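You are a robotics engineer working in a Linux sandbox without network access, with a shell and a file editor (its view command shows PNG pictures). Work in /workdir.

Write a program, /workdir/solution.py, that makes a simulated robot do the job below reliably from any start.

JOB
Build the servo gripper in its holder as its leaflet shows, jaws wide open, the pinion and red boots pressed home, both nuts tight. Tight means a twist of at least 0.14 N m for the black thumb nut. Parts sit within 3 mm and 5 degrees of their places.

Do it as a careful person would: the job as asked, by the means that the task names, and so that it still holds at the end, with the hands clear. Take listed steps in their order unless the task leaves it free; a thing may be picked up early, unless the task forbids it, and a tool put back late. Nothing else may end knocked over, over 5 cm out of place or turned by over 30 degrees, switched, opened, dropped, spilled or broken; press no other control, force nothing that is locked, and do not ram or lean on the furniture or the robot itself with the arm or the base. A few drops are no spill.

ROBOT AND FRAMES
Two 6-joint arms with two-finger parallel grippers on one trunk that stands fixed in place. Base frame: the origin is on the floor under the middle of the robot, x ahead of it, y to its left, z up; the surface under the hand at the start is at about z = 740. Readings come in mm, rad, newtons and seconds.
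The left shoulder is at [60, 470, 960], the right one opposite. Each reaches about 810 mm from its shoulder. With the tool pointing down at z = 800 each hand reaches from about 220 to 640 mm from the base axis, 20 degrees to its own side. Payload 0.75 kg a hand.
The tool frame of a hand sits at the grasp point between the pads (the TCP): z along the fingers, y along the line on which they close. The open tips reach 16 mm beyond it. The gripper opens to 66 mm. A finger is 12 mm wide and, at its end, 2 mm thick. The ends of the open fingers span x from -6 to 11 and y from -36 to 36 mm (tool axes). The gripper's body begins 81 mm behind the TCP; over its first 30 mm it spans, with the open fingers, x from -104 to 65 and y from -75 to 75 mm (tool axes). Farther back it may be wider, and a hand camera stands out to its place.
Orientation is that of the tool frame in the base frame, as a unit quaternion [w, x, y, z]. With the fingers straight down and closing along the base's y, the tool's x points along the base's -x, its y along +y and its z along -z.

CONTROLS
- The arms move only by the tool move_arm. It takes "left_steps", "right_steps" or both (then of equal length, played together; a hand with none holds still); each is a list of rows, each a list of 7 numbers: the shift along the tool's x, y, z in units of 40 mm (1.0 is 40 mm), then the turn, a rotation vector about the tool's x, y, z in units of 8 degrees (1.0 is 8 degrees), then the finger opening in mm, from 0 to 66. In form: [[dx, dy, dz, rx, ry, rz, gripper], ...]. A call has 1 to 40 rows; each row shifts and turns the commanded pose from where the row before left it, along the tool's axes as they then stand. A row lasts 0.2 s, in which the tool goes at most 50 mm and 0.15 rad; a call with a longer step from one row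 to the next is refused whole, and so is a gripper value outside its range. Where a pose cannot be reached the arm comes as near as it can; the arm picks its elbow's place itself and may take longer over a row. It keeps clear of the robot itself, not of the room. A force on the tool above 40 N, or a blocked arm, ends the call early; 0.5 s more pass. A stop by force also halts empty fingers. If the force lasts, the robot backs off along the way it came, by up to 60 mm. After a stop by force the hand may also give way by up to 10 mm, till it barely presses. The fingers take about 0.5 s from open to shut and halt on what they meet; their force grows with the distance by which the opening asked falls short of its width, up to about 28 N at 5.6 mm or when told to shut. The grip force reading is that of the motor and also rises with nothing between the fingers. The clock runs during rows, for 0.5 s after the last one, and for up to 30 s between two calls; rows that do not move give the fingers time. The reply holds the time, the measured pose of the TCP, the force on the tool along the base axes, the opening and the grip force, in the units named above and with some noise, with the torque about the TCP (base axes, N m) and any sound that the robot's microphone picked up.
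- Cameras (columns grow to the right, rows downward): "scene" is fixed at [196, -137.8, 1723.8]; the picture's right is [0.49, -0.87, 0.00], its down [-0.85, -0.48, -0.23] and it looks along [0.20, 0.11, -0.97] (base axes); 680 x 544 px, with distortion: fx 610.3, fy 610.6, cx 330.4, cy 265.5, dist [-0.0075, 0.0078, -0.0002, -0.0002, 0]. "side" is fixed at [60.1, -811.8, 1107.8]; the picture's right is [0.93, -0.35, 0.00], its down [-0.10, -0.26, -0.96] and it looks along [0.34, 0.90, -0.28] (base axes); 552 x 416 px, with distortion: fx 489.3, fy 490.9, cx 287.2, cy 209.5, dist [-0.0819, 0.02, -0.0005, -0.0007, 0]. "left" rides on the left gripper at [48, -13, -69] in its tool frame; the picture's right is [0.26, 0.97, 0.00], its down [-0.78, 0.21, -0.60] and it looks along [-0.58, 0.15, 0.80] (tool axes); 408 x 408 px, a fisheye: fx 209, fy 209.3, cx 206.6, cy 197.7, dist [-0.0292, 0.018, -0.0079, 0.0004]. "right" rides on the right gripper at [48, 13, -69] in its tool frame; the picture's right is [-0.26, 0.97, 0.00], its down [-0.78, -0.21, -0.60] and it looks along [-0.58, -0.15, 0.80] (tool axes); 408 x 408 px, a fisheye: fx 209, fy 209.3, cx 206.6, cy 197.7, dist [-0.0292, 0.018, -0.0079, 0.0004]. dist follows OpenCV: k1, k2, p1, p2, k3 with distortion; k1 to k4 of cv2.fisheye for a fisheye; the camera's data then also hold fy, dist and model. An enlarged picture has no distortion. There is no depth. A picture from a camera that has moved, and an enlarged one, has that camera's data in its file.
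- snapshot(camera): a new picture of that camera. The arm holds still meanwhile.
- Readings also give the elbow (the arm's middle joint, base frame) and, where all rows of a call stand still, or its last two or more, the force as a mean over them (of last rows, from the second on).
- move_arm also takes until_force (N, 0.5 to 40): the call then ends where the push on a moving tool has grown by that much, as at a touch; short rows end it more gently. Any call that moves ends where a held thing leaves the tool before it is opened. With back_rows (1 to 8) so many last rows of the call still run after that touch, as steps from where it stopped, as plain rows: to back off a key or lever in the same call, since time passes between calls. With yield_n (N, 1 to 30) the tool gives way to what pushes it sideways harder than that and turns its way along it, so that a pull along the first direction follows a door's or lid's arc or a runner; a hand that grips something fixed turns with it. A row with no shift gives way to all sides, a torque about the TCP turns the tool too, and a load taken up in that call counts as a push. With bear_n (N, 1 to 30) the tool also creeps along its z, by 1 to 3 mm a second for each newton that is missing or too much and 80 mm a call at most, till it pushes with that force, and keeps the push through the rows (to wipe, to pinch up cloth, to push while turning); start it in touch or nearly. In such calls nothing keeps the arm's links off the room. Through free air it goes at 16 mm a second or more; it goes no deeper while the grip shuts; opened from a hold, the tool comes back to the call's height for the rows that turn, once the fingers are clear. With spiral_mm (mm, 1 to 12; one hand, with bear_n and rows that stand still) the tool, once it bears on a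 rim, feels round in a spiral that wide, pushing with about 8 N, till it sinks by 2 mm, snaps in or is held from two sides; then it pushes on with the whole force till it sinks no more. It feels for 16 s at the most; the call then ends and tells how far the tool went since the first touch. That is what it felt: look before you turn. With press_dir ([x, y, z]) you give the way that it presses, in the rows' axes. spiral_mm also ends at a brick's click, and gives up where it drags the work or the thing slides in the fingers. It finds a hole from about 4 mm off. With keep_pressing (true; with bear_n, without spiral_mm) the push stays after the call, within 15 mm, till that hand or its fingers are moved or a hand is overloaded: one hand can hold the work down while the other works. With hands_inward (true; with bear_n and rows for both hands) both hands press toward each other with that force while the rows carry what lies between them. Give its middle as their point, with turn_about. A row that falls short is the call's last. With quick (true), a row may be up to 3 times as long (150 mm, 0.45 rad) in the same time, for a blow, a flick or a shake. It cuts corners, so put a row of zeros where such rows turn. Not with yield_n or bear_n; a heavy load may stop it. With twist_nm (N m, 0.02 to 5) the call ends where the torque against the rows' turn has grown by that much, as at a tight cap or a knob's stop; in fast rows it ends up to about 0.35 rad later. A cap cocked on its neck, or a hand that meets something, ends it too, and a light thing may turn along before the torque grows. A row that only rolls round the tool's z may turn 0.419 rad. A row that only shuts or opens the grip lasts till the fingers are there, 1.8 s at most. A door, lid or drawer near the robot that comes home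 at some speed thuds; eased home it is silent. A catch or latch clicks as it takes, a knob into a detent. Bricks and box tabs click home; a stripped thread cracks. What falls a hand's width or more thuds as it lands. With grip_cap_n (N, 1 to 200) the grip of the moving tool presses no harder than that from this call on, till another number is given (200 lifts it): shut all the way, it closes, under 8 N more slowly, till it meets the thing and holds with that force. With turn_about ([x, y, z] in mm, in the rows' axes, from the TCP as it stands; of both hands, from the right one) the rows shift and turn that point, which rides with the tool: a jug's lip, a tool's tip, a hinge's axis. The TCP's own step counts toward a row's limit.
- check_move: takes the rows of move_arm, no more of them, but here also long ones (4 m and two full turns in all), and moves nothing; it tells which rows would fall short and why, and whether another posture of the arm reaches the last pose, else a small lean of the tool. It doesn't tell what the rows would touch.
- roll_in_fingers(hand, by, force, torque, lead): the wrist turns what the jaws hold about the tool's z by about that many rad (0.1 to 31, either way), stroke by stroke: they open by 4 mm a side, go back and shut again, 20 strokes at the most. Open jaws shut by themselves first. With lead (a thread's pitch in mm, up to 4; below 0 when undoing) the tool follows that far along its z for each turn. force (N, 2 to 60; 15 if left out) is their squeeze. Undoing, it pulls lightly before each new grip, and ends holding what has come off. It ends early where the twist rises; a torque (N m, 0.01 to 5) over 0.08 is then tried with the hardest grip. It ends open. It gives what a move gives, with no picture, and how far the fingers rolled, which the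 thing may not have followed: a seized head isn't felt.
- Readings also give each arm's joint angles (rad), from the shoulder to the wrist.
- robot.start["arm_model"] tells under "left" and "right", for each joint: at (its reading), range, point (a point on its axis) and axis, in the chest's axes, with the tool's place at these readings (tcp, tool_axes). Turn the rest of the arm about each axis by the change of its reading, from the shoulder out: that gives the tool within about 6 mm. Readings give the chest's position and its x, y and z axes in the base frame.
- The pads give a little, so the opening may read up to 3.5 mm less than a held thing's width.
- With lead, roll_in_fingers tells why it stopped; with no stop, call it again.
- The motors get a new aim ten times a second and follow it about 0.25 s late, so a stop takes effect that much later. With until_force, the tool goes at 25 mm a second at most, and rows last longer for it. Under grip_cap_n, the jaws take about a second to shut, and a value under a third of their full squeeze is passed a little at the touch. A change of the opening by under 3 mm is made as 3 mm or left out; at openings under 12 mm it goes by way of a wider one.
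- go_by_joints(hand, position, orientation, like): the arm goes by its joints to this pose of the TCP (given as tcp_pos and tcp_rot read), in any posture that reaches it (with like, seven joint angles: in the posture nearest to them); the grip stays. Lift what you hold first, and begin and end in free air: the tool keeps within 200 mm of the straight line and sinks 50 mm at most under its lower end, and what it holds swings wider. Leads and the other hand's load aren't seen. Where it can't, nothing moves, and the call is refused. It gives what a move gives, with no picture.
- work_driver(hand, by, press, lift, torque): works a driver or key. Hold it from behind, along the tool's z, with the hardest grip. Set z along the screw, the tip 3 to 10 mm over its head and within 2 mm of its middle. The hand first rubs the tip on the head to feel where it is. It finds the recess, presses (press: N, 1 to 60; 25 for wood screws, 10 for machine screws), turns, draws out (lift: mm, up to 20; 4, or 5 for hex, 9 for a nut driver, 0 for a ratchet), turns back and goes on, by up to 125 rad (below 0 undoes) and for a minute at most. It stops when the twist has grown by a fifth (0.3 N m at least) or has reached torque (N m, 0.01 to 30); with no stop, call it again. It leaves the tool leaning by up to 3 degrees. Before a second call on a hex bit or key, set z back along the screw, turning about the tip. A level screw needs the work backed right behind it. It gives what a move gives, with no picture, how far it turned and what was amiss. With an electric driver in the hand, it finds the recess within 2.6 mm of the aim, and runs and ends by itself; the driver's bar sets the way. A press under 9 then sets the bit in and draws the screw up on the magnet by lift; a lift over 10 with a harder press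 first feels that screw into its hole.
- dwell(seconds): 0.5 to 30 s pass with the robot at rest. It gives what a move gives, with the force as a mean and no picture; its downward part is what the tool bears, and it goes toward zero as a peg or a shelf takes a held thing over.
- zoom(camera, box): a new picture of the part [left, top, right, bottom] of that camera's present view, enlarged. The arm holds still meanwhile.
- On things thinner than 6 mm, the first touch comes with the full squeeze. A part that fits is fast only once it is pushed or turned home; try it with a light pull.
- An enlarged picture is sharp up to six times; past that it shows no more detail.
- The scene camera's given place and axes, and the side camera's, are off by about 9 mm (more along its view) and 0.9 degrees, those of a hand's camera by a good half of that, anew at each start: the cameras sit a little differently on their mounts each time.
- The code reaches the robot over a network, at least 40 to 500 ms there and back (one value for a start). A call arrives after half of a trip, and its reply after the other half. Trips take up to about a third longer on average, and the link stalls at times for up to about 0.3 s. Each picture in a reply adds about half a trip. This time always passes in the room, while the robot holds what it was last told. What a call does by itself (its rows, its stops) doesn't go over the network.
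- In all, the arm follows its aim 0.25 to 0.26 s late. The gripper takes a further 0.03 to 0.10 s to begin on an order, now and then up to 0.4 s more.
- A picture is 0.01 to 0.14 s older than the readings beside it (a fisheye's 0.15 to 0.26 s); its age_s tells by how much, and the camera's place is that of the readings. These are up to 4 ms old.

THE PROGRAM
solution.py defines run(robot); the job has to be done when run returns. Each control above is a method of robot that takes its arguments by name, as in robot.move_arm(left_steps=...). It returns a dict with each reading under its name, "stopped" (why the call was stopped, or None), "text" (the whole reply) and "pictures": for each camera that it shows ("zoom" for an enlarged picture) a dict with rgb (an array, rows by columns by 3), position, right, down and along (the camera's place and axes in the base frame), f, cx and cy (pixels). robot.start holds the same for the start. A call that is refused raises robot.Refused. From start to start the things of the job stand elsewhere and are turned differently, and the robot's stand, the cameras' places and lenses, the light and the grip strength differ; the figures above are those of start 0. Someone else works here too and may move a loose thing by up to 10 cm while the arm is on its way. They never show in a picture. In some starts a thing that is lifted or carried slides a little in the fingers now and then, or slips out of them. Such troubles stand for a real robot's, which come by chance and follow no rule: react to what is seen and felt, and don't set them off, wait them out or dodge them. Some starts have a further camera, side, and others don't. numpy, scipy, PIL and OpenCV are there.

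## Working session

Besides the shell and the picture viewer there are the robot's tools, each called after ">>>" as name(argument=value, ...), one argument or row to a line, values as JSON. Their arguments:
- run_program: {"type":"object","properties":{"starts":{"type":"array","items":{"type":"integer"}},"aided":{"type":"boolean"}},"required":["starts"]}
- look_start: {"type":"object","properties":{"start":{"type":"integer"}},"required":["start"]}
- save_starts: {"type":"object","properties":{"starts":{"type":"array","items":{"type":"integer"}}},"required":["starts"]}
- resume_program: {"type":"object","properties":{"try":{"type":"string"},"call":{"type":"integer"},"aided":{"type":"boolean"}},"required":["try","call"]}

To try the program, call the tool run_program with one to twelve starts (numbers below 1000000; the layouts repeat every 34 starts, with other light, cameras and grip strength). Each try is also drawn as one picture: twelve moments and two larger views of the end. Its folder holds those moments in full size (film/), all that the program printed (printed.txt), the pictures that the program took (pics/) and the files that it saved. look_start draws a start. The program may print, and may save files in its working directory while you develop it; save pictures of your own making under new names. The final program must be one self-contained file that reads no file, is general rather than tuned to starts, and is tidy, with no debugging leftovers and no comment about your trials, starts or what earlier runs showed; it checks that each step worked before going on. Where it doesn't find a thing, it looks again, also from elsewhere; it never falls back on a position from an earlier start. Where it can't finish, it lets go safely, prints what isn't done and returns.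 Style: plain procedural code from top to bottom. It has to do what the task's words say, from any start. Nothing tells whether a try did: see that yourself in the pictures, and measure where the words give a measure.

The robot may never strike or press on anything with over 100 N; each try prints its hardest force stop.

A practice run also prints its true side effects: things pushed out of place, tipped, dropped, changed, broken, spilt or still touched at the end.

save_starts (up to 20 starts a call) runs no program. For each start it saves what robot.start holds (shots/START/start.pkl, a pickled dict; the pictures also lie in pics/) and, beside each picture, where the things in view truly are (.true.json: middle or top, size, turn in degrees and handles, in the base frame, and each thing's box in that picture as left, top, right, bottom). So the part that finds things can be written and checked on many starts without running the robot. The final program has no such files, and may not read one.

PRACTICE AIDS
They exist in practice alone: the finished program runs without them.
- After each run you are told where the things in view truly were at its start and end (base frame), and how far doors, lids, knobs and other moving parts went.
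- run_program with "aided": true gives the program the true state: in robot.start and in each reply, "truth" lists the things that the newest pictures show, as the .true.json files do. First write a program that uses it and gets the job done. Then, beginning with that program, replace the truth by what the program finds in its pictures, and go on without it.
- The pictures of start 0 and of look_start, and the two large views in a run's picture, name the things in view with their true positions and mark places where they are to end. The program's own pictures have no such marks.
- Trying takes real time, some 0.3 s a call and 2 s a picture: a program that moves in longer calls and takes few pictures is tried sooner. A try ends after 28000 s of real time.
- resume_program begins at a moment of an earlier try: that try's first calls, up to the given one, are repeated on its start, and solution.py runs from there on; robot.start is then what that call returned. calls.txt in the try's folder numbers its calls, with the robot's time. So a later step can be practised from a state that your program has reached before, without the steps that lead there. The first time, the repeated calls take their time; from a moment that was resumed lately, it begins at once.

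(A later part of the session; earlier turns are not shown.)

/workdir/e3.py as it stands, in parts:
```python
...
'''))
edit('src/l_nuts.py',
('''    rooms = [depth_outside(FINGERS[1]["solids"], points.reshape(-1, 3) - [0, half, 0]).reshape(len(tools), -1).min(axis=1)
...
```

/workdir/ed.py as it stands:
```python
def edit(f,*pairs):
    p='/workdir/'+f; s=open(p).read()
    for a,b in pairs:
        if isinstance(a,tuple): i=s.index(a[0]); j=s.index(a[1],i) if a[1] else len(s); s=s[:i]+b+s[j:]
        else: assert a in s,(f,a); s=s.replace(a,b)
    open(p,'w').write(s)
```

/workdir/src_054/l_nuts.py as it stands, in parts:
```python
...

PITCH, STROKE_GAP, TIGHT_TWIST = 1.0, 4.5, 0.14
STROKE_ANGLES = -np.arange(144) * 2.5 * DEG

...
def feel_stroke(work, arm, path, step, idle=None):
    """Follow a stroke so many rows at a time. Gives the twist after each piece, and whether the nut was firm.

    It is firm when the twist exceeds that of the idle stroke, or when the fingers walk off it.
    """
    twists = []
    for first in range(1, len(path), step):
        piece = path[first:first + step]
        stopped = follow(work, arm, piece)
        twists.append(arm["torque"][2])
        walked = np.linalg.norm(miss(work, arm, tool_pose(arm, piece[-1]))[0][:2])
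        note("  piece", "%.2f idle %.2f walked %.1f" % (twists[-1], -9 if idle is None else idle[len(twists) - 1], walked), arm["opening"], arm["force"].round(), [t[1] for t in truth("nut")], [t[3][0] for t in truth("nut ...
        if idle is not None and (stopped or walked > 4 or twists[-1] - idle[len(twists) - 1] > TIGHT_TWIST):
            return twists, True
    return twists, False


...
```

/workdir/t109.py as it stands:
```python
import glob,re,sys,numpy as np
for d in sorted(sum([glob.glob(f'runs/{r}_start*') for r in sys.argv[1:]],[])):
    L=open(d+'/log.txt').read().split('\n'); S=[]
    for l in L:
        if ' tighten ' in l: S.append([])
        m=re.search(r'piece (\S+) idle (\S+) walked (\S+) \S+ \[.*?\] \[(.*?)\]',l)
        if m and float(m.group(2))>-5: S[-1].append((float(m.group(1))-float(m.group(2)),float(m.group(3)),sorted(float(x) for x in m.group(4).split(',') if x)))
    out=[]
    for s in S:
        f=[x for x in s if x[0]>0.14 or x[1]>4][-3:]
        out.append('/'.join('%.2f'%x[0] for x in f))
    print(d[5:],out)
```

>>> run_program(
  starts=[485,473,486,487,488,489,490,491,492,493,494,496],
  aided=true,
)

```text
start 485: the program ran to its end; ended at 1384 s after 855 calls; force stops 0; side effects: none; picture: runs/055_start485/film.png
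truly, at the start (base frame, mm): gripper servo middle [579.0, -124.0, 761.0], turned -145.0 degrees; guide plate middle [544.0, 72.0, 746.0], turned 151.0 degrees; gripper cover middle [495.0, -210.0, 744.0], turned -172.0 degrees; rack jaw middle [375.0, -97.0, 765.0], turned -10.0 degrees; rack jaw middle [386.0, -223.0, 765.0], turned -54.0 degrees; pinion middle [279.0, 22.0, 752.0], turned 161.0 degrees; finger boot middle [350.0, -40.0, 749.0], turned -122.0 degrees; black thumb nut middle [302.0, -113.0, 748.0], turned 18.0 degrees; finger boot middle [337.0, 51.0, 749.0], turned 146.0 degrees; black thumb nut middle [255.0, -61.0, 748.0], turned 167.0 degrees; rover wheel middle [406.0, -405.0, 771.0], turned 0.0 degrees; yellow gear motor middle [405.0, -325.0, 751.0], turned -90.0 degrees; controller deck middle [546.0, -346.0, 750.0], turned -93.0 degrees; battery middle [328.0, -325.0, 747.0], turned -86.0 degrees; gripper housing middle [485.0, -55.0, 778.0], turned -90.0 degrees; battery middle [286.0, -325.0, 747.0], turned -93.0 degrees
truly, at the end (base frame, mm): gripper servo middle [485.0, -65.0, 769.0], turned -90.0 degrees; guide plate middle [486.0, -55.0, 792.0], turned 91.0 degrees; gripper cover middle [485.0, -55.0, 802.0], turned 90.0 degrees; rack jaw middle [492.0, -70.0, 814.0], turned -89.0 degrees; rack jaw middle [479.0, -40.0, 814.0], turned 91.0 degrees; pinion middle [485.0, -55.0, 798.0], turned 104.0 degrees; finger boot middle [486.0, -95.0, 831.0], turned 91.0 degrees; black thumb nut middle [518.0, -55.0, 814.0], turned -72.0 degrees; finger boot middle [485.0, -15.0, 831.0], turned 91.0 degrees; black thumb nut middle [452.0, -55.0, 814.0], turned -24.0 degrees; bumper middle [303.0, -435.0, 749.0], turned -96.0 degrees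; spacer sleeve middle [310.0, -520.0, 754.0], turned 90.0 degrees; rover wheel middle [406.0, -405.0, 771.0], turned 0.0 degrees; spacer sleeve middle [316.0, -570.0, 754.0], turned 90.0 degrees; spacer sleeve middle [310.0, -620.0, 754.0], turned 90.0 degrees; battery middle [286.0, -325.0, 747.0], turned -93.0 degrees
The gripper is built.

start 473: the program ran to its end; ended at 1757 s after 1143 calls; force stops 0; side effects: none; picture: runs/055_start473/film.png
truly, at the start (base frame, mm): gripper servo middle [602.0, 114.0, 761.0], turned 82.0 degrees; guide plate middle [450.0, 167.0, 746.0], turned -108.0 degrees; gripper cover middle [419.0, -69.0, 744.0], turned -103.0 degrees; rack jaw middle [419.0, -141.0, 765.0], turned 154.0 degrees; rack jaw middle [319.0, 190.0, 765.0], turned 2.0 degrees; pinion middle [325.0, 44.0, 752.0], turned 110.0 degrees; finger boot middle [300.0, -145.0, 749.0], turned -115.0 degrees; black thumb nut middle [299.0, -89.0, 748.0], turned -168.0 degrees; finger boot middle [375.0, 43.0, 749.0], turned -44.0 degrees; black thumb nut middle [607.0, -58.0, 748.0], turned 105.0 degrees; gripper housing middle [485.0, 45.0, 778.0], turned -90.0 degrees; battery middle [286.0, -225.0, 747.0], turned -93.0 degrees; battery middle [328.0, -225.0, 747.0], turned -86.0 degrees; yellow gear motor middle [405.0, -225.0, 751.0], turned -90.0 degrees; rover wheel middle [406.0, -305.0, 771.0], turned 0.0 degrees; bumper middle [303.0, -335.0, 749.0], turned -96.0 degrees
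truly, at the end (base frame, mm): gripper servo middle [485.0, 35.0, 769.0], turned -90.0 degrees; guide plate middle [485.0, 45.0, 792.0], turned -90.0 degrees; gripper cover middle [484.0, 45.0, 802.0], turned -90.0 degrees; rack jaw middle [491.0, 31.0, 814.0], turned -89.0 degrees; rack jaw middle [479.0, 60.0, 814.0], turned 91.0 degrees; pinion middle [485.0, 45.0, 798.0], turned 45.0 degrees; finger boot middle [485.0, 85.0, 831.0], turned 91.0 degrees; black thumb nut middle [518.0, 45.0, 814.0], turned -140.0 degrees; finger boot middle [485.0, 6.0, 831.0], turned 91.0 degrees; black thumb nut middle [452.0, 45.0, 814.0], turned 85.0 degrees; spacer sleeve middle [316.0, -470.0, 754.0], turned 90.0 degrees; spacer sleeve middle [310.0, -520.0, 754.0], turned 90.0 degrees; spacer sleeve middle [310.0, -420.0, 754.0], turned 90.0 degrees; bumper middle [303.0, -335.0, 749.0], turned -96.0 degrees; rover chassis middle [480.0, -470.0, 780.0], turned -90.0 degrees; rover wheel middle [406.0, -305.0, 771.0], turned 0.0 degrees
The gripper is built.

start 486: the program ran to its end; ended at 1331 s after 874 calls; force stops 0; side effects: none; picture: runs/055_start486/film.png
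truly, at the start (base frame, mm): gripper servo middle [537.0, -135.0, 761.0], turned 142.0 degrees; guide plate middle [469.0, 179.0, 746.0], turned -165.0 degrees; gripper cover middle [595.0, 35.0, 744.0], turned -166.0 degrees; rack jaw middle [346.0, 99.0, 765.0], turned 89.0 degrees; rack jaw middle [309.0, -38.0, 765.0], turned 118.0 degrees; pinion middle [283.0, 96.0, 752.0], turned 136.0 degrees; finger boot middle [304.0, 192.0, 749.0], turned 72.0 degrees; black thumb nut middle [575.0, 193.0, 748.0], turned 1.0 degrees; finger boot middle [509.0, -50.0, 749.0], turned 96.0 degrees; black thumb nut middle [597.0, -42.0, 748.0], turned -75.0 degrees; battery middle [328.0, -225.0, 747.0], turned -86.0 degrees; battery middle [286.0, -225.0, 747.0], turned -93.0 degrees; yellow gear motor middle [405.0, -225.0, 751.0], turned -90.0 degrees; gripper housing middle [485.0, 45.0, 778.0], turned -90.0 degrees; rover wheel middle [406.0, -305.0, 771.0], turned 0.0 degrees; bumper middle [303.0, -335.0, 749.0], turned -96.0 degrees
truly, at the end (base frame, mm): gripper servo middle [486.0, 35.0, 769.0], turned -90.0 degrees; guide plate middle [486.0, 45.0, 792.0], turned -90.0 degrees; gripper cover middle [485.0, 45.0, 802.0], turned -90.0 degrees; rack jaw middle [492.0, 31.0, 814.0], turned -89.0 degrees; rack jaw middle [480.0, 60.0, 814.0], turned 90.0 degrees; pinion middle [486.0, 45.0, 798.0], turned -120.0 degrees; finger boot middle [486.0, 85.0, 831.0], turned 90.0 degrees; black thumb nut middle [518.0, 45.0, 814.0], turned -65.0 degrees; finger boot middle [486.0, 6.0, 831.0], turned -89.0 degrees; black thumb nut middle [452.0, 45.0, 814.0], turned -102.0 degrees; spacer sleeve middle [316.0, -470.0, 754.0], turned 90.0 degrees; spacer sleeve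 middle [310.0, -520.0, 754.0], turned 90.0 degrees; spacer sleeve middle [310.0, -420.0, 754.0], turned 90.0 degrees; bumper middle [303.0, -335.0, 749.0], turned -96.0 degrees; rover chassis middle [480.0, -470.0, 780.0], turned -90.0 degrees; rover wheel middle [406.0, -305.0, 771.0], turned 0.0 degrees
The gripper is built.

start 487: the program ran to its end; ended at 1238 s after 863 calls; force stops 0; side effects: none; picture: runs/055_start487/film.png
truly, at the start (base frame, mm): gripper servo middle [588.0, 18.0, 761.0], turned -37.0 degrees; guide plate middle [525.0, 187.0, 746.0], turned -88.0 degrees; gripper cover middle [407.0, -147.0, 744.0], turned -165.0 degrees; rack jaw middle [359.0, 139.0, 765.0], turned 172.0 degrees; rack jaw middle [318.0, 67.0, 765.0], turned -32.0 degrees; pinion middle [488.0, -68.0, 752.0], turned 6.0 degrees; finger boot middle [265.0, -53.0, 749.0], turned 171.0 degrees; black thumb nut middle [352.0, 5.0, 748.0], turned 51.0 degrees; finger boot middle [590.0, 100.0, 749.0], turned -159.0 degrees; black thumb nut middle [338.0, -88.0, 748.0], turned -105.0 degrees; battery middle [328.0, -225.0, 747.0], turned -86.0 degrees; battery middle [286.0, -225.0, 747.0], turned -93.0 degrees; yellow gear motor middle [405.0, -225.0, 751.0], turned -90.0 degrees; rover wheel middle [406.0, -305.0, 771.0], turned 0.0 degrees; gripper housing middle [485.0, 45.0, 778.0], turned -90.0 degrees; bumper middle [303.0, -335.0, 749.0], turned -96.0 degrees
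truly, at the end (base frame, mm): gripper servo middle [485.0, 35.0, 769.0], turned -90.0 degrees; guide plate middle [486.0, 45.0, 792.0], turned -90.0 degrees; gripper cover middle [485.0, 45.0, 802.0], turned -90.0 degrees; rack jaw middle [491.0, 31.0, 814.0], turned -89.0 degrees; rack jaw middle [479.0, 60.0, 814.0], turned 90.0 degrees; pinion middle [485.0, 45.0, 798.0], turned 60.0 degrees; finger boot middle [486.0, 6.0, 831.0], turned -89.0 degrees; black thumb nut middle [518.0, 45.0, 814.0], turned -20.0 degrees; finger boot middle [485.0, 85.0, 831.0], turned 90.0 degrees; black thumb nut middle [452.0, 45.0, 814.0], turned -14.0 degrees; spacer sleeve middle [316.0, -470.0, 754.0], turned 90.0 degrees; spacer sleeve middle [310.0, -520.0, 754.0], turned 90.0 degrees; spacer sleeve middle [310.0, -420.0, 754.0], turned 90.0 degrees; bumper middle [303.0, -335.0, 749.0], turned -96.0 degrees; rover chassis middle [480.0, -470.0, 780.0], turned -90.0 degrees; rover wheel middle [406.0, -305.0, 771.0], turned 0.0 degrees
The gripper is built.

start 488: the program ran to its end; ended at 1335 s after 926 calls; force stops 0; side effects: none; picture: runs/055_start488/film.png
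truly, at the start (base frame, mm): gripper servo middle [301.0, -257.0, 761.0], turned 148.0 degrees; guide plate middle [557.0, 80.0, 746.0], turned 78.0 degrees; gripper cover middle [529.0, -166.0, 744.0], turned -78.0 degrees; rack jaw middle [331.0, -4.0, 765.0], turned -85.0 degrees; rack jaw middle [452.0, 85.0, 765.0], turned 73.0 degrees; pinion middle [506.0, -251.0, 752.0], turned 106.0 degrees; finger boot middle [571.0, -255.0, 749.0], turned -108.0 degrees; black thumb nut middle [569.0, -37.0, 748.0], turned -123.0 degrees; finger boot middle [375.0, -113.0, 749.0], turned 109.0 degrees; black thumb nut middle [397.0, -43.0, 748.0], turned -88.0 degrees; gripper housing middle [485.0, -55.0, 778.0], turned -90.0 degrees; rover wheel middle [406.0, -405.0, 771.0], turned 0.0 degrees; yellow gear motor middle [405.0, -325.0, 751.0], turned -90.0 degrees; battery middle [328.0, -325.0, 747.0], turned -86.0 degrees; battery middle [286.0, -325.0, 747.0], turned -93.0 degrees; bumper middle [303.0, -435.0, 749.0], turned -96.0 degrees
truly, at the end (base frame, mm): gripper servo middle [485.0, -65.0, 769.0], turned -90.0 degrees; guide plate middle [485.0, -55.0, 792.0], turned 91.0 degrees; gripper cover middle [484.0, -55.0, 802.0], turned -90.0 degrees; rack jaw middle [491.0, -70.0, 814.0], turned -89.0 degrees; rack jaw middle [479.0, -40.0, 814.0], turned 91.0 degrees; pinion middle [485.0, -55.0, 798.0], turned 150.0 degrees; finger boot middle [484.0, -15.0, 831.0], turned 90.0 degrees; black thumb nut middle [452.0, -55.0, 814.0], turned 70.0 degrees; finger boot middle [485.0, -95.0, 831.0], turned -90.0 degrees; black thumb nut middle [518.0, -55.0, 814.0], turned -52.0 degrees; spacer sleeve middle [310.0, -520.0, 754.0], turned 90.0 degrees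; bumper middle [303.0, -435.0, 749.0], turned -96.0 degrees; rover wheel middle [406.0, -405.0, 771.0], turned 0.0 degrees; spacer sleeve middle [316.0, -570.0, 754.0], turned 90.0 degrees; spacer sleeve middle [310.0, -620.0, 754.0], turned 90.0 degrees; battery middle [286.0, -325.0, 747.0], turned -93.0 degrees
The gripper is built.

start 489: the program ran to its end; ended at 1610 s after 958 calls; force stops 0; side effects: none; picture: runs/055_start489/film.png
truly, at the start (base frame, mm): gripper servo middle [335.0, -252.0, 761.0], turned -72.0 degrees; guide plate middle [449.0, 81.0, 746.0], turned -98.0 degrees; gripper cover middle [569.0, -224.0, 744.0], turned -67.0 degrees; rack jaw middle [550.0, 51.0, 765.0], turned 174.0 degrees; rack jaw middle [291.0, 48.0, 765.0], turned 8.0 degrees; pinion middle [333.0, -69.0, 752.0], turned -17.0 degrees; finger boot middle [343.0, -139.0, 749.0], turned 179.0 degrees; black thumb nut middle [591.0, -104.0, 748.0], turned -140.0 degrees; finger boot middle [287.0, -47.0, 749.0], turned 153.0 degrees; black thumb nut middle [458.0, -267.0, 748.0], turned -179.0 degrees; gripper housing middle [485.0, -55.0, 778.0], turned -90.0 degrees; battery middle [328.0, -325.0, 747.0], turned -86.0 degrees; yellow gear motor middle [405.0, -325.0, 751.0], turned -90.0 degrees; battery middle [286.0, -325.0, 747.0], turned -93.0 degrees; rover wheel middle [406.0, -405.0, 771.0], turned 0.0 degrees; bumper middle [303.0, -435.0, 749.0], turned -96.0 degrees
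truly, at the end (base frame, mm): gripper servo middle [486.0, -64.0, 769.0], turned -90.0 degrees; guide plate middle [486.0, -54.0, 792.0], turned -90.0 degrees; gripper cover middle [485.0, -54.0, 802.0], turned -90.0 degrees; rack jaw middle [480.0, -39.0, 814.0], turned 90.0 degrees; rack jaw middle [492.0, -69.0, 814.0], turned -90.0 degrees; pinion middle [486.0, -54.0, 798.0], turned 67.0 degrees; finger boot middle [486.0, -14.0, 831.0], turned -90.0 degrees; black thumb nut middle [452.0, -54.0, 814.0], turned 134.0 degrees; finger boot middle [486.0, -94.0, 831.0], turned -90.0 degrees; black thumb nut middle [518.0, -54.0, 814.0], turned -117.0 degrees; bumper middle [303.0, -435.0, 749.0], turned -96.0 degrees; spacer sleeve middle [310.0, -520.0, 754.0], turned 90.0 degrees; rover wheel middle [406.0, -405.0, 771.0], turned 0.0 degrees; spacer sleeve middle [316.0, -570.0, 754.0], turned 90.0 degrees; spacer sleeve middle [310.0, -620.0, 754.0], turned 90.0 degrees; battery middle [286.0, -325.0, 747.0], turned -93.0 degrees
The gripper is built.

start 490: the program ran to its end; ended at 1298 s after 915 calls; force stops 0; side effects: none; picture: runs/055_start490/film.png
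truly, at the start (base frame, mm): gripper servo middle [360.0, 112.0, 761.0], turned 131.0 degrees; guide plate middle [572.0, 236.0, 746.0], turned -72.0 degrees; gripper cover middle [314.0, -43.0, 744.0], turned -63.0 degrees; rack jaw middle [386.0, 210.0, 765.0], turned 66.0 degrees; rack jaw middle [309.0, 242.0, 765.0], turned -158.0 degrees; pinion middle [593.0, -17.0, 752.0], turned -53.0 degrees; finger boot middle [276.0, 82.0, 749.0], turned 151.0 degrees; black thumb nut middle [403.0, -60.0, 748.0], turned -95.0 degrees; finger boot middle [529.0, -28.0, 749.0], turned 174.0 degrees; black thumb nut middle [304.0, 183.0, 748.0], turned -126.0 degrees; battery middle [328.0, -175.0, 747.0], turned -86.0 degrees; battery middle [286.0, -175.0, 747.0], turned -93.0 degrees; yellow gear motor middle [405.0, -175.0, 751.0], turned -90.0 degrees; rover wheel middle [406.0, -255.0, 771.0], turned 0.0 degrees; bumper middle [303.0, -285.0, 749.0], turned -96.0 degrees; gripper housing middle [485.0, 95.0, 778.0], turned -90.0 degrees
truly, at the end (base frame, mm): gripper servo middle [485.0, 85.0, 769.0], turned -89.0 degrees; guide plate middle [485.0, 95.0, 792.0], turned -90.0 degrees; gripper cover middle [484.0, 95.0, 802.0], turned 90.0 degrees; rack jaw middle [479.0, 111.0, 814.0], turned 90.0 degrees; rack jaw middle [491.0, 80.0, 814.0], turned -90.0 degrees; pinion middle [485.0, 95.0, 798.0], turned -32.0 degrees; finger boot middle [486.0, 55.0, 831.0], turned 90.0 degrees; black thumb nut middle [452.0, 95.0, 814.0], turned -31.0 degrees; finger boot middle [485.0, 136.0, 831.0], turned 91.0 degrees; black thumb nut middle [518.0, 95.0, 814.0], turned 122.0 degrees; spacer sleeve middle [310.0, -470.0, 754.0], turned 90.0 degrees; spacer sleeve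 middle [316.0, -420.0, 754.0], turned 90.0 degrees; spacer sleeve middle [310.0, -370.0, 754.0], turned 90.0 degrees; rover chassis middle [480.0, -420.0, 780.0], turned -90.0 degrees; bumper middle [303.0, -285.0, 749.0], turned -96.0 degrees; rover wheel middle [406.0, -255.0, 771.0], turned 0.0 degrees
The gripper is built.

start 491: the program ran to its end; ended at 1403 s after 914 calls; force stops 0; side effects: none; picture: runs/055_start491/film.png
truly, at the start (base frame, mm): gripper servo middle [574.0, 47.0, 761.0], turned 17.0 degrees; guide plate middle [364.0, 0.0, 746.0], turned -96.0 degrees; gripper cover middle [428.0, -169.0, 744.0], turned -107.0 degrees; rack jaw middle [563.0, -176.0, 765.0], turned 53.0 degrees; rack jaw middle [300.0, -114.0, 765.0], turned -112.0 degrees; pinion middle [300.0, -201.0, 752.0], turned 34.0 degrees; finger boot middle [392.0, -239.0, 749.0], turned -21.0 degrees; black thumb nut middle [320.0, 114.0, 748.0], turned 141.0 degrees; finger boot middle [442.0, -270.0, 749.0], turned -92.0 degrees; black thumb nut middle [608.0, 100.0, 748.0], turned -99.0 degrees; gripper housing middle [485.0, -55.0, 778.0], turned -90.0 degrees; rover wheel middle [406.0, -405.0, 771.0], turned 0.0 degrees; yellow gear motor middle [405.0, -325.0, 751.0], turned -90.0 degrees; battery middle [328.0, -325.0, 747.0], turned -86.0 degrees; controller deck middle [546.0, -346.0, 750.0], turned -93.0 degrees; battery middle [286.0, -325.0, 747.0], turned -93.0 degrees
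truly, at the end (base frame, mm): gripper servo middle [485.0, -65.0, 769.0], turned -90.0 degrees; guide plate middle [485.0, -55.0, 792.0], turned -90.0 degrees; gripper cover middle [484.0, -55.0, 802.0], turned -91.0 degrees; rack jaw middle [479.0, -40.0, 814.0], turned 90.0 degrees; rack jaw middle [491.0, -70.0, 814.0], turned -90.0 degrees; pinion middle [485.0, -55.0, 798.0], turned -105.0 degrees; finger boot middle [485.0, -95.0, 831.0], turned -89.0 degrees; black thumb nut middle [518.0, -55.0, 814.0], turned 84.0 degrees; finger boot middle [485.0, -15.0, 831.0], turned -91.0 degrees; black thumb nut middle [452.0, -55.0, 814.0], turned -113.0 degrees; spacer sleeve middle [310.0, -520.0, 754.0], turned 90.0 degrees; bumper middle [303.0, -435.0, 749.0], turned -96.0 degrees; rover wheel middle [406.0, -405.0, 771.0], turned 0.0 degrees; spacer sleeve middle [316.0, -570.0, 754.0], turned 90.0 degrees; spacer sleeve middle [310.0, -620.0, 754.0], turned 90.0 degrees; battery middle [286.0, -325.0, 747.0], turned -93.0 degrees
The gripper is built.

start 492: the program ran to its end; ended at 1523 s after 942 calls; force stops 0; side effects: none; picture: runs/055_start492/film.png
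truly, at the start (base frame, mm): gripper servo middle [423.0, -5.0, 761.0], turned 169.0 degrees; guide plate middle [350.0, -172.0, 746.0], turned 14.0 degrees; gripper cover middle [543.0, -205.0, 744.0], turned 175.0 degrees; rack jaw middle [333.0, 43.0, 765.0], turned -29.0 degrees; rack jaw middle [461.0, -191.0, 765.0], turned 167.0 degrees; pinion middle [647.0, -167.0, 752.0], turned -160.0 degrees; finger boot middle [609.0, -259.0, 749.0], turned -62.0 degrees; black thumb nut middle [465.0, 54.0, 748.0], turned 105.0 degrees; finger boot middle [390.0, -86.0, 749.0], turned 79.0 degrees; black thumb nut middle [559.0, 98.0, 748.0], turned -64.0 degrees; gripper housing middle [535.0, -55.0, 778.0], turned -90.0 degrees; battery middle [336.0, -325.0, 747.0], turned -93.0 degrees; battery middle [378.0, -325.0, 747.0], turned -86.0 degrees; yellow gear motor middle [455.0, -325.0, 751.0], turned -90.0 degrees; rover wheel middle [456.0, -405.0, 771.0], turned 0.0 degrees; bumper middle [353.0, -435.0, 749.0], turned -96.0 degrees
truly, at the end (base frame, mm): gripper servo middle [535.0, -65.0, 769.0], turned -91.0 degrees; guide plate middle [535.0, -55.0, 792.0], turned -90.0 degrees; gripper cover middle [534.0, -55.0, 802.0], turned 90.0 degrees; rack jaw middle [529.0, -41.0, 814.0], turned 90.0 degrees; rack jaw middle [542.0, -69.0, 814.0], turned -90.0 degrees; pinion middle [535.0, -55.0, 798.0], turned -151.0 degrees; finger boot middle [535.0, -16.0, 831.0], turned -90.0 degrees; black thumb nut middle [568.0, -55.0, 814.0], turned 93.0 degrees; finger boot middle [536.0, -94.0, 831.0], turned -90.0 degrees; black thumb nut middle [502.0, -55.0, 814.0], turned -115.0 degrees; bumper middle [353.0, -435.0, 749.0], turned -96.0 degrees; spacer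 sleeve middle [360.0, -520.0, 754.0], turned 90.0 degrees; spacer sleeve middle [366.0, -570.0, 754.0], turned 90.0 degrees; rover wheel middle [456.0, -405.0, 771.0], turned 0.0 degrees; battery middle [336.0, -325.0, 747.0], turned -93.0 degrees; spacer sleeve middle [360.0, -620.0, 754.0], turned 90.0 degrees
The gripper is built.

start 493: the program ran to its end; ended at 1502 s after 911 calls; force stops 0; side effects: none; picture: runs/055_start493/film.png
truly, at the start (base frame, mm): gripper servo middle [504.0, -93.0, 761.0], turned -35.0 degrees; guide plate middle [279.0, 49.0, 746.0], turned 179.0 degrees; gripper cover middle [419.0, 200.0, 744.0], turned 73.0 degrees; rack jaw middle [577.0, 39.0, 765.0], turned 83.0 degrees; rack jaw middle [385.0, 110.0, 765.0], turned -69.0 degrees; pinion middle [346.0, -39.0, 752.0], turned -55.0 degrees; finger boot middle [496.0, 147.0, 749.0], turned -116.0 degrees; black thumb nut middle [603.0, -91.0, 748.0], turned -37.0 degrees; finger boot middle [429.0, -136.0, 749.0], turned 83.0 degrees; black thumb nut middle [437.0, -72.0, 748.0], turned -37.0 degrees; battery middle [286.0, -225.0, 747.0], turned -93.0 degrees; battery middle [328.0, -225.0, 747.0], turned -86.0 degrees; gripper housing middle [485.0, 45.0, 778.0], turned -90.0 degrees; yellow gear motor middle [405.0, -225.0, 751.0], turned -90.0 degrees; rover wheel middle [406.0, -305.0, 771.0], turned 0.0 degrees; bumper middle [303.0, -335.0, 749.0], turned -96.0 degrees
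truly, at the end (base frame, mm): gripper servo middle [485.0, 35.0, 769.0], turned -90.0 degrees; guide plate middle [485.0, 45.0, 792.0], turned -90.0 degrees; gripper cover middle [484.0, 45.0, 802.0], turned 90.0 degrees; rack jaw middle [480.0, 60.0, 814.0], turned 90.0 degrees; rack jaw middle [491.0, 30.0, 814.0], turned -90.0 degrees; pinion middle [485.0, 45.0, 798.0], turned -135.0 degrees; finger boot middle [485.0, 5.0, 831.0], turned 90.0 degrees; black thumb nut middle [452.0, 45.0, 814.0], turned -26.0 degrees; finger boot middle [486.0, 85.0, 831.0], turned 89.0 degrees; black thumb nut middle [518.0, 45.0, 814.0], turned -118.0 degrees; spacer sleeve middle [316.0, -470.0, 754.0], turned 90.0 degrees; spacer sleeve middle [310.0, -420.0, 754.0], turned 90.0 degrees; spacer sleeve middle [310.0, -520.0, 754.0], turned 90.0 degrees; bumper middle [303.0, -335.0, 749.0], turned -96.0 degrees; rover chassis middle [480.0, -470.0, 780.0], turned -90.0 degrees; rover wheel middle [406.0, -305.0, 771.0], turned 0.0 degrees
The gripper is built.

start 494: the program ran to its end; ended at 1674 s after 920 calls; force stops 0; side effects: none; picture: runs/055_start494/film.png
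truly, at the start (base frame, mm): gripper servo middle [439.0, -246.0, 761.0], turned -2.0 degrees; guide plate middle [591.0, 90.0, 746.0], turned -94.0 degrees; gripper cover middle [372.0, 21.0, 744.0], turned -107.0 degrees; rack jaw middle [419.0, -53.0, 765.0], turned 171.0 degrees; rack jaw middle [320.0, -149.0, 765.0], turned 64.0 degrees; pinion middle [400.0, -174.0, 752.0], turned 126.0 degrees; finger boot middle [564.0, -190.0, 749.0], turned 145.0 degrees; black thumb nut middle [336.0, 83.0, 748.0], turned 121.0 degrees; finger boot middle [317.0, -214.0, 749.0], turned -28.0 degrees; black thumb nut middle [621.0, -239.0, 748.0], turned 163.0 degrees; battery middle [336.0, -325.0, 747.0], turned -93.0 degrees; battery middle [378.0, -325.0, 747.0], turned -86.0 degrees; bumper middle [353.0, -435.0, 749.0], turned -96.0 degrees; rover wheel middle [456.0, -405.0, 771.0], turned 0.0 degrees; gripper housing middle [535.0, -55.0, 778.0], turned -90.0 degrees; yellow gear motor middle [455.0, -325.0, 751.0], turned -90.0 degrees
truly, at the end (base frame, mm): gripper servo middle [535.0, -65.0, 769.0], turned -90.0 degrees; guide plate middle [536.0, -55.0, 792.0], turned -89.0 degrees; gripper cover middle [535.0, -55.0, 802.0], turned -90.0 degrees; rack jaw middle [530.0, -41.0, 814.0], turned 90.0 degrees; rack jaw middle [541.0, -69.0, 814.0], turned -89.0 degrees; pinion middle [535.0, -55.0, 798.0], turned -147.0 degrees; finger boot middle [536.0, -16.0, 831.0], turned -90.0 degrees; black thumb nut middle [568.0, -55.0, 814.0], turned 42.0 degrees; finger boot middle [536.0, -94.0, 831.0], turned -89.0 degrees; black thumb nut middle [502.0, -55.0, 814.0], turned -100.0 degrees; bumper middle [353.0, -435.0, 749.0], turned -96.0 degrees;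 spacer sleeve middle [360.0, -520.0, 754.0], turned 90.0 degrees; spacer sleeve middle [366.0, -570.0, 754.0], turned 90.0 degrees; rover wheel middle [456.0, -405.0, 771.0], turned 0.0 degrees; battery middle [336.0, -325.0, 747.0], turned -93.0 degrees; spacer sleeve middle [360.0, -620.0, 754.0], turned 90.0 degrees
The gripper is built.

start 496: the program ran to its end; ended at 1511 s after 854 calls; force stops 0; side effects: none; picture: runs/055_start496/film.png
truly, at the start (base frame, mm): gripper servo middle [603.0, -117.0, 761.0], turned 69.0 degrees; guide plate middle [468.0, 82.0, 746.0], turned 27.0 degrees; gripper cover middle [551.0, -212.0, 744.0], turned 138.0 degrees; rack jaw middle [359.0, -107.0, 765.0], turned -52.0 degrees; rack jaw middle [300.0, 19.0, 765.0], turned 14.0 degrees; pinion middle [287.0, -227.0, 752.0], turned 122.0 degrees; finger boot middle [285.0, 109.0, 749.0], turned -29.0 degrees; black thumb nut middle [400.0, -221.0, 748.0], turned 118.0 degrees; finger boot middle [578.0, 7.0, 749.0], turned -160.0 degrees; black thumb nut middle [453.0, -161.0, 748.0], turned -30.0 degrees; gripper housing middle [485.0, -55.0, 778.0], turned -90.0 degrees; battery middle [328.0, -325.0, 747.0], turned -86.0 degrees; battery middle [286.0, -325.0, 747.0], turned -93.0 degrees; yellow gear motor middle [405.0, -325.0, 751.0], turned -90.0 degrees; rover wheel middle [406.0, -405.0, 771.0], turned 0.0 degrees; bumper middle [303.0, -435.0, 749.0], turned -96.0 degrees
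truly, at the end (base frame, mm): gripper servo middle [485.0, -65.0, 769.0], turned -89.0 degrees; guide plate middle [485.0, -55.0, 792.0], turned 90.0 degrees; gripper cover middle [484.0, -55.0, 802.0], turned 90.0 degrees; rack jaw middle [492.0, -70.0, 814.0], turned -90.0 degrees; rack jaw middle [479.0, -40.0, 814.0], turned 91.0 degrees; pinion middle [485.0, -55.0, 798.0], turned 0.0 degrees; finger boot middle [486.0, -95.0, 831.0], turned 90.0 degrees; black thumb nut middle [452.0, -55.0, 814.0], turned 42.0 degrees; finger boot middle [485.0, -15.0, 831.0], turned 91.0 degrees; black thumb nut middle [518.0, -55.0, 814.0], turned -9.0 degrees; bumper middle [303.0, -435.0, 749.0], turned -96.0 degrees; spacer sleeve middle [310.0, -520.0, 754.0], turned 90.0 degrees; rover wheel middle [406.0, -405.0, 771.0], turned 0.0 degrees; spacer sleeve middle [316.0, -570.0, 754.0], turned 90.0 degrees; battery middle [286.0, -325.0, 747.0], turned -93.0 degrees; battery middle [328.0, -325.0, 747.0], turned -86.0 degrees
The gripper is built.
```

```bash
cd /workdir; cp -r src src_055; for d in runs/055_start*; do grep -E "FAILED|SLIPPED|Error|drag " $d/log.txt | cut -c1-70 | sed "s|^|${d:5} |"; done; python3 t109.py 055; cat > t113.py <<'E'
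import glob,re,sys,ast,numpy as np
def seqs(f):
    out=[];cur=None
    for l in open(f):
        p=l.split()
        if len(p)>2 and p[2]=='tighten': cur=[[]]; out.append(cur)
        elif cur is not None and len(p)>2 and p[2]=='back': cur.append([])
        elif cur is not None and len(p)>2 and p[2]=='piece':
            tw,idle=float(p[3]),float(p[5]); L=re.findall(r'\[[^\]]*\]',l)
            if idle>-5: cur[-1].append((tw-idle,ast.literal_eval(L[1]),float(p[7])))
    return out
if __name__=='__main__':
  for f in sorted(glob.glob('runs/%s*/log.txt'%sys.argv[1]))[:int(sys.argv[2])]:
    for k,s in enumerate(seqs(f)):
        s=[x for x in s if x]
        if not s: continue
        flat=[p for st in s for p in st if len(p[1])==2]
        if not flat: continue
        Y=np.unwrap(np.array([p[1] for p in flat])*np.pi/180,axis=0)*180/np.pi
        n=np.argmax(np.abs(Y[0]-Y[-1])); end=Y[-1,n]; i=0; txt=[]
        for st in s:
            t=[]
            for p in st:
                if len(p[1])==2: t.append('%d:%d'%(Y[i,n]-end,round(p[0]*100))); i+=1
            txt.append(' '.join(t))
        print(f[9:17],k,' | '.join(txt[-4:]))
E
python3 t113.py 055 12
```

```text
055_start473 1021 1572 BUILD FAILED boot held [([487.0, 82.0, 855.0], 89.0, 177, [8
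055_start486 213 327 PICK FAILED pinion [([260.0, 157.0, 752.0], 138.0, 0, [740.0, 
055_start489 457 690 PICK FAILED nut [([591.0, -104.0, 748.0], -140.0, 0, [740.0, 7
055_start473 ['0.15/0.17/0.22', '0.31/0.22/0.20', '0.20/0.22/0.22', '0.20/0.24']
055_start485 ['0.16/0.15/0.17', '0.23/0.21/0.22', '0.16/0.20']
055_start486 ['0.27/0.25/0.19', '0.30/0.38/0.43', '0.38/0.44']
055_start487 ['0.15/0.17/0.16', '0.23/0.41/0.33', '0.32/0.33']
055_start488 ['0.19/0.15/0.28', '0.18/0.15/0.17', '0.16/0.16']
055_start489 ['0.26/0.16/0.24', '0.17/0.17/0.18', '0.27/0.33']
055_start490 ['0.15/0.18/0.22', '0.17/0.29/0.33', '0.30/0.30']
055_start491 ['0.16/0.15/0.18', '0.22/0.25/0.22', '0.21/0.23']
055_start492 ['0.17/0.21/0.16', '0.15/0.17/0.20', '0.22/0.25']
055_start493 ['0.15/0.25/0.19', '0.16/0.20/0.15', '0.15/0.18']
055_start494 ['0.15/0.20/0.20', '0.28/0.23/0.25', '0.28/0.24']
055_start496 ['0.20/0.22/0.27', '0.21/0.21/0.26', '0.19/0.16']
start473 0 121:3 92:6 63:1 42:10 | 20:15 | 8:17 | 0:22
start473 1 297:0 266:5 235:7 205:-1 176:2 146:1 | 115:2 85:3 56:6 27:7 3:31 | 1:10 0:22 | 0:20
start473 2 1:20 | 0:22 | 0:22
start473 3 1:20 | 0:24
start485 0 215:0 186:6 156:-3 127:2 | 98:-2 69:1 43:2 21:16 | 9:14 1:15 | 0:17
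start485 1 304:4 274:-2 244:0 214:3 184:13 154:7 | 124:6 94:-1 64:2 34:8 7:23 | 2:21 | 0:22
start485 2 -1:16 | 0:20
start486 0 164:4 135:6 106:-3 78:3 | 52:14 29:27 | 15:25 | 0:19
start486 1 307:7 277:4 247:1 217:-2 187:0 157:0 | 128:-2 96:6 67:8 38:14 9:30 | 0:38 | 0:43
start486 2 0:38 | 0:44
start487 0 203:-4 173:-3 143:2 121:2 | 91:0 61:8 35:15 | 14:17 | 0:16
start487 1 290:4 260:9 230:5 200:3 170:7 140:6 | 110:5 81:6 51:8 22:23 | 1:41 | 0:33
start487 2 1:32 | 0:33
start488 0 156:0 127:3 97:2 70:6 63:7 | 42:7 31:13 22:12 13:7 13:19 | 12:2 9:15 | 5:7 2:3 1:7 0:28
start488 1 164:8 134:-1 105:2 75:-1 45:9 15:14 | 3:18 | 2:15 | 0:17
start488 2 0:14 0:16 | 0:14 0:16
start489 0 100:7 71:5 46:13 36:13 | 26:13 15:13 9:14 6:26 | 4:8 2:12 0:16 | 0:24
start489 1 302:0 272:1 241:1 211:10 182:7 152:8 | 122:-2 92:2 62:-1 33:17 | 10:17 | 0:18
start489 2 0:27 | 0:33
start490 0 198:6 169:3 139:-5 110:1 80:5 65:6 | 38:15 | 17:18 | 0:22
start490 1 352:-2 322:1 292:-6 262:0 232:10 202:6 | 172:2 143:4 112:3 83:7 53:11 24:17 | 1:29 | 0:33
start490 2 0:30 | 0:30
start491 0 121:7 92:7 65:1 49:5 | 33:13 23:14 15:10 10:16 | 4:15 | 0:18
start491 1 323:6 294:4 263:-3 234:1 204:1 173:3 | 144:5 114:-2 84:1 54:0 25:13 3:22 | 1:25 | 0:22
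start491 2 0:21 | 0:23
start492 0 44:8 29:14 24:-6 | 20:4 16:1 12:17 | 9:21 | 4:8 0:16
start492 1 341:-4 311:3 281:1 251:8 236:11 | 206:0 176:0 146:-1 116:-1 102:15 | 71:1 41:4 13:17 | 0:20
start492 2 -1:22 | 0:25
start493 0 208:1 179:11 150:4 122:2 | 92:1 64:11 37:11 20:15 | 5:13 2:25 | 0:19
start493 1 320:5 289:4 259:-2 229:2 200:-3 170:5 | 140:0 111:5 81:-2 51:-2 22:7 2:16 | 0:20 | 0:15
start493 2 0:15 | 0:18
start494 0 134:8 103:1 89:5 | 61:14 36:15 | 21:20 | 7:11 0:20
start494 1 165:1 136:-2 106:4 78:7 50:8 | 21:12 5:5 2:28 | 1:23 | 0:25
start494 2 0:28 | 0:24
start496 0 188:-2 157:5 128:1 98:13 | 68:7 47:7 34:20 | 23:11 12:22 | 6:13 4:13 3:13 0:27
start496 1 330:-3 300:-4 270:-1 239:-4 210:4 180:4 | 149:6 119:-3 91:-6 60:-4 31:12 8:21 | 1:21 | 0:26
start496 2 0:19 | 0:16
```

```bash
cd /workdir; python3 - <<'E'
import glob,numpy as np
from t113 import seqs
m=[max([p[0] for s in seqs(f) for st in s for p in st] or [0]) for f in glob.glob('runs/0[45]*/log.txt')]
print(np.sort(m)[-15:], len(m))
E
grep -h "TEXT" runs/04*/log.txt runs/05*/log.txt | cut -d' ' -f3- | cut -c1-50 | sort | uniq -c | sort -rn | head -8
cat > e1.py <<'E'
from ed import edit
edit('src/l_nuts.py',('''PITCH, STROKE_GAP, TIGHT_TWIST = 1.0, 4.5, 0.14
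''','''PITCH, STROKE_GAP = 1.0, 4.5

# The twist at which a nut is tight, and that which a stroke goes on to, since the reading is rough.
TIGHT_TWIST, AMPLE_TWIST = 0.14, 0.22
'''),
('''    twists = []
    for first in range(1, len(path), step):''','''    twists, is_firm = [], False
    for first in range(1, len(path), step):'''),
('''        if idle is not None and (stopped or walked > 4 or twists[-1] - idle[len(twists) - 1] > TIGHT_TWIST):
            return twists, True
    return twists, False
''','''        if idle is not None:
            twist = twists[-1] - idle[len(twists) - 1]
            if stopped or walked > 4 or twist > AMPLE_TWIST:
                return twists, True
            is_firm = is_firm or twist > TIGHT_TWIST
    return twists, is_firm
'''))
E
PYTHONPATH=. python3 e1.py; python3 build.py && python3 lint.py; awk '$1>=935 && $1<=1030' runs/055_start473/log.txt | grep -E "cross|quarters|plan|FAILED|part boot|gripped|peck|slip" | cut -c1-260; grep -E "cross boot|quarters boot|examine boot" runs/055_start473/log.txt | cut -c1-420
```

```text
[0.35 0.36 0.36 0.36 0.37 0.39 0.39 0.4  0.4  0.4  0.41 0.41 0.42 0.44
 0.44] 104
    243 TEXT heard: snap
      5 TEXT left hand out of reach, approached as far as 
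      2 TEXT stopped in row 6 (left hand): the held thing 
      2 TEXT stopped in row 4 (left hand): the held thing 
      2 TEXT stopped in row 11 (right hand): the force on 
      1 TEXT stopped in row 6 (right hand): the held thing
      1 TEXT stopped in row 5 (right hand): the force on t
      1 TEXT stopped in row 5 (left hand): the held thing 
2895 lines; over 120: 0
unused top []
939 1470 peck (-0.8, 0) 3.5 [-0.2 0.3 0.8 0.4 -1.1 1.2] [-3. 2. 6.]
940 1472 peck (-0.8, 0) 6.0 [0.2 0.6 0.7 0. -1.2 1.5] [-9. 5. 9.]
941 1477 peck (-0.8, 0) None [0.3 0.5 0.4 -0.2 -1.4 1.3] [2. -1. 7.]
951 1485 peck (0, 0.8) 3.5 [1.3 0.7 0.8 0.3 -1.1 1.3] [-9. 4. 6.]
952 1487 peck (0, 0.8) 6.0 [1.5 0.8 0.6 0.1 -1.2 1.2] [-8. 4. 8.]
953 1492 peck (0, 0.8) None [1.3 1.1 0.3 -0.2 -1.6 1.1] [1. -0. 7.]
964 1501 peck (0, -0.8) 3.5 [0.4 -1.6 0.8 -0. -1.4 0.4] [-4. 3. 7.]
965 1502 peck (0, -0.8) 6.0 [1. -1.1 0.6 -0.4 -1.7 0.8] [-6. 4. 10.]
966 1508 peck (0, -0.8) None [2.2 -0.6 0.5 -0.5 -2.2 0.6] [3. -2. 8.]
976 1516 peck (1.1, 1.1) 3.5 [2.5 3.3 1.1 0.8 -2.2 1.5] [-2. 2. 6.]
977 1517 peck (1.1, 1.1) 6.0 [2.6 3.7 0.5 0.3 -2.4 1.9] [-7. 4. 10.]
978 1523 peck (1.1, 1.1) None [2.4 2.9 0.6 -0. -2.7 1.3] [-3. 1. 7.]
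993 1535 peck (-1.1, -1.1) 3.5 [2. 0.5 0.6 -0.3 0.1 0.7] [-1. 2. 8.]
994 1537 peck (-1.1, -1.1) 6.0 [2.4 0.6 0.4 -0.7 -0.2 1. ] [-6. 4. 9.]
995 1542 peck (-1.1, -1.1) None [1.3 -0.5 0.2 -1.1 -0.6 0.2] [-6. 2. 5.]
1004 1549 peck (1.1, -1.1) 3.5 [3.5 0. 1. -0.1 -2.3 0.3] [-3. 1. 5.]
1005 1551 peck (1.1, -1.1) 6.0 [4.7 0.5 0.8 -0.6 -3. 0.8] [-4. 3. 7.]
1006 1556 peck (1.1, -1.1) None [3.7 -0.9 0.9 -1. -3.6 0.1] [3. -2. 6.]
1014 1563 peck (-1.1, 1.1) 3.5 [-0.4 3.5 1.2 0.7 0.7 0.3] [-10. 5. 7.]
1015 1564 peck (-1.1, 1.1) 6.0 [0.5 4.7 0.8 0.2 0.2 0.4] [-10. 6. 9.]
1016 1570 peck (-1.1, 1.1) None [-1. 2. 0.3 -0.5 -0.4 -0.5] [-3. 1. 7.]
1021 1572 BUILD FAILED boot held [([487.0, 82.0, 855.0], 89.0, 177, [843.0, 868.0]), ([485.0, 5.0, 831.0], 91.0, 0, [819.0, 843.0])]
52 90 examine boot False [('2.03', array([380.4, 34.8, 750.8, -34.7, -84.8, -34.9])), ('1.81', array([363.6, 51.5, 750.6, 101.4, -41.6, 100.9])), ('1.68', array([364. , 35.5, 748.3, -100.6, -42.3, -100.7]))]
53 90 examine boot False [('1.88', array([290.9, -154.9, 750. , -87.5, -55.1, -87.8])), ('1.49', array([301.1, -133.7, 749.2, 50.3, -79.7, 50.1])), ('1.33', array([286.3, -139.1, 748.4, 113.1, -25.4, 113.1]))]
57 108 cross boot 2 [('3.94', array([382. , 34.4, 748.6, -34.8, -85.5, -34.4])), ('2.77', array([364.9, 51.1, 748.3, 99.8, -40.1, 103.1])), ('2.74', array([365. , 34.5, 747.8, -105. , -43.5, -101.2]))] [([300.0, -145.0, 749.0], -115.0, 90, [740.0, 759.0]), ([375.0, 43.0, 749.0], -44.0, 90, [740.0, 759.0])]
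57 108 quarters boot ['3.09', '1.61', '1.83', '1.64']
59 114 examine boot False [('1.88', array([290.9, -154.9, 749.9, -87.5, -55.1, -87.7])), ('1.50', array([301.1, -133.7, 749.3, 50.3, -79.7, 50.1])), ('1.33', array([286.3, -139.1, 748.2, 113.2, -25.3, 113.2]))]
63 122 cross boot 2 [('3.64', array([292.3, -155.1, 749.1, -87.3, -55.6, -87.6])), ('2.86', array([302.5, -133.7, 749. , 50.3, -79.8, 50.3])), ('2.41', array([308.6, -150.2, 748.4, -19.5, -88.5, -20.1]))] [([300.0, -145.0, 749.0], -115.0, 90, [740.0, 759.0]), ([375.0, 43.0, 749.0], -44.0, 90, [740.0, 759.0])]
63 122 quarters boot ['1.96', '1.54', '2.00', '1.58']
1040 1605 examine boot True [('2.09', array([283.7, 6. , 749.3, 23.1, -87.4, 23.2])), ('2.06', array([283.7, 5.9, 748.8, 109.9, 29.1, -111.3])), ('1.90', array([283.5, 6. , 751.9, 66.5, -62. , -27.1]))]
1044 1618 cross boot 2 [('3.79', array([284.8, 5.4, 746.5, 22.8, -87.6, 23.4])), ('3.76', array([284.8, 5.4, 746.5, 110.4, 28.7, -110.8])), ('3.22', array([263.4, -6.5, 746.6, -110.6, -29.4, -110.7]))] [([276.0, 0.0, 749.0], 21.0, 90, [740.0, 759.0]), ([485.0, 5.0, 831.0], 91.0, 0, [819.0, 843.0])]
1044 1618 quarters boot ['2.94', '1.85', '2.27', '1.52']
```

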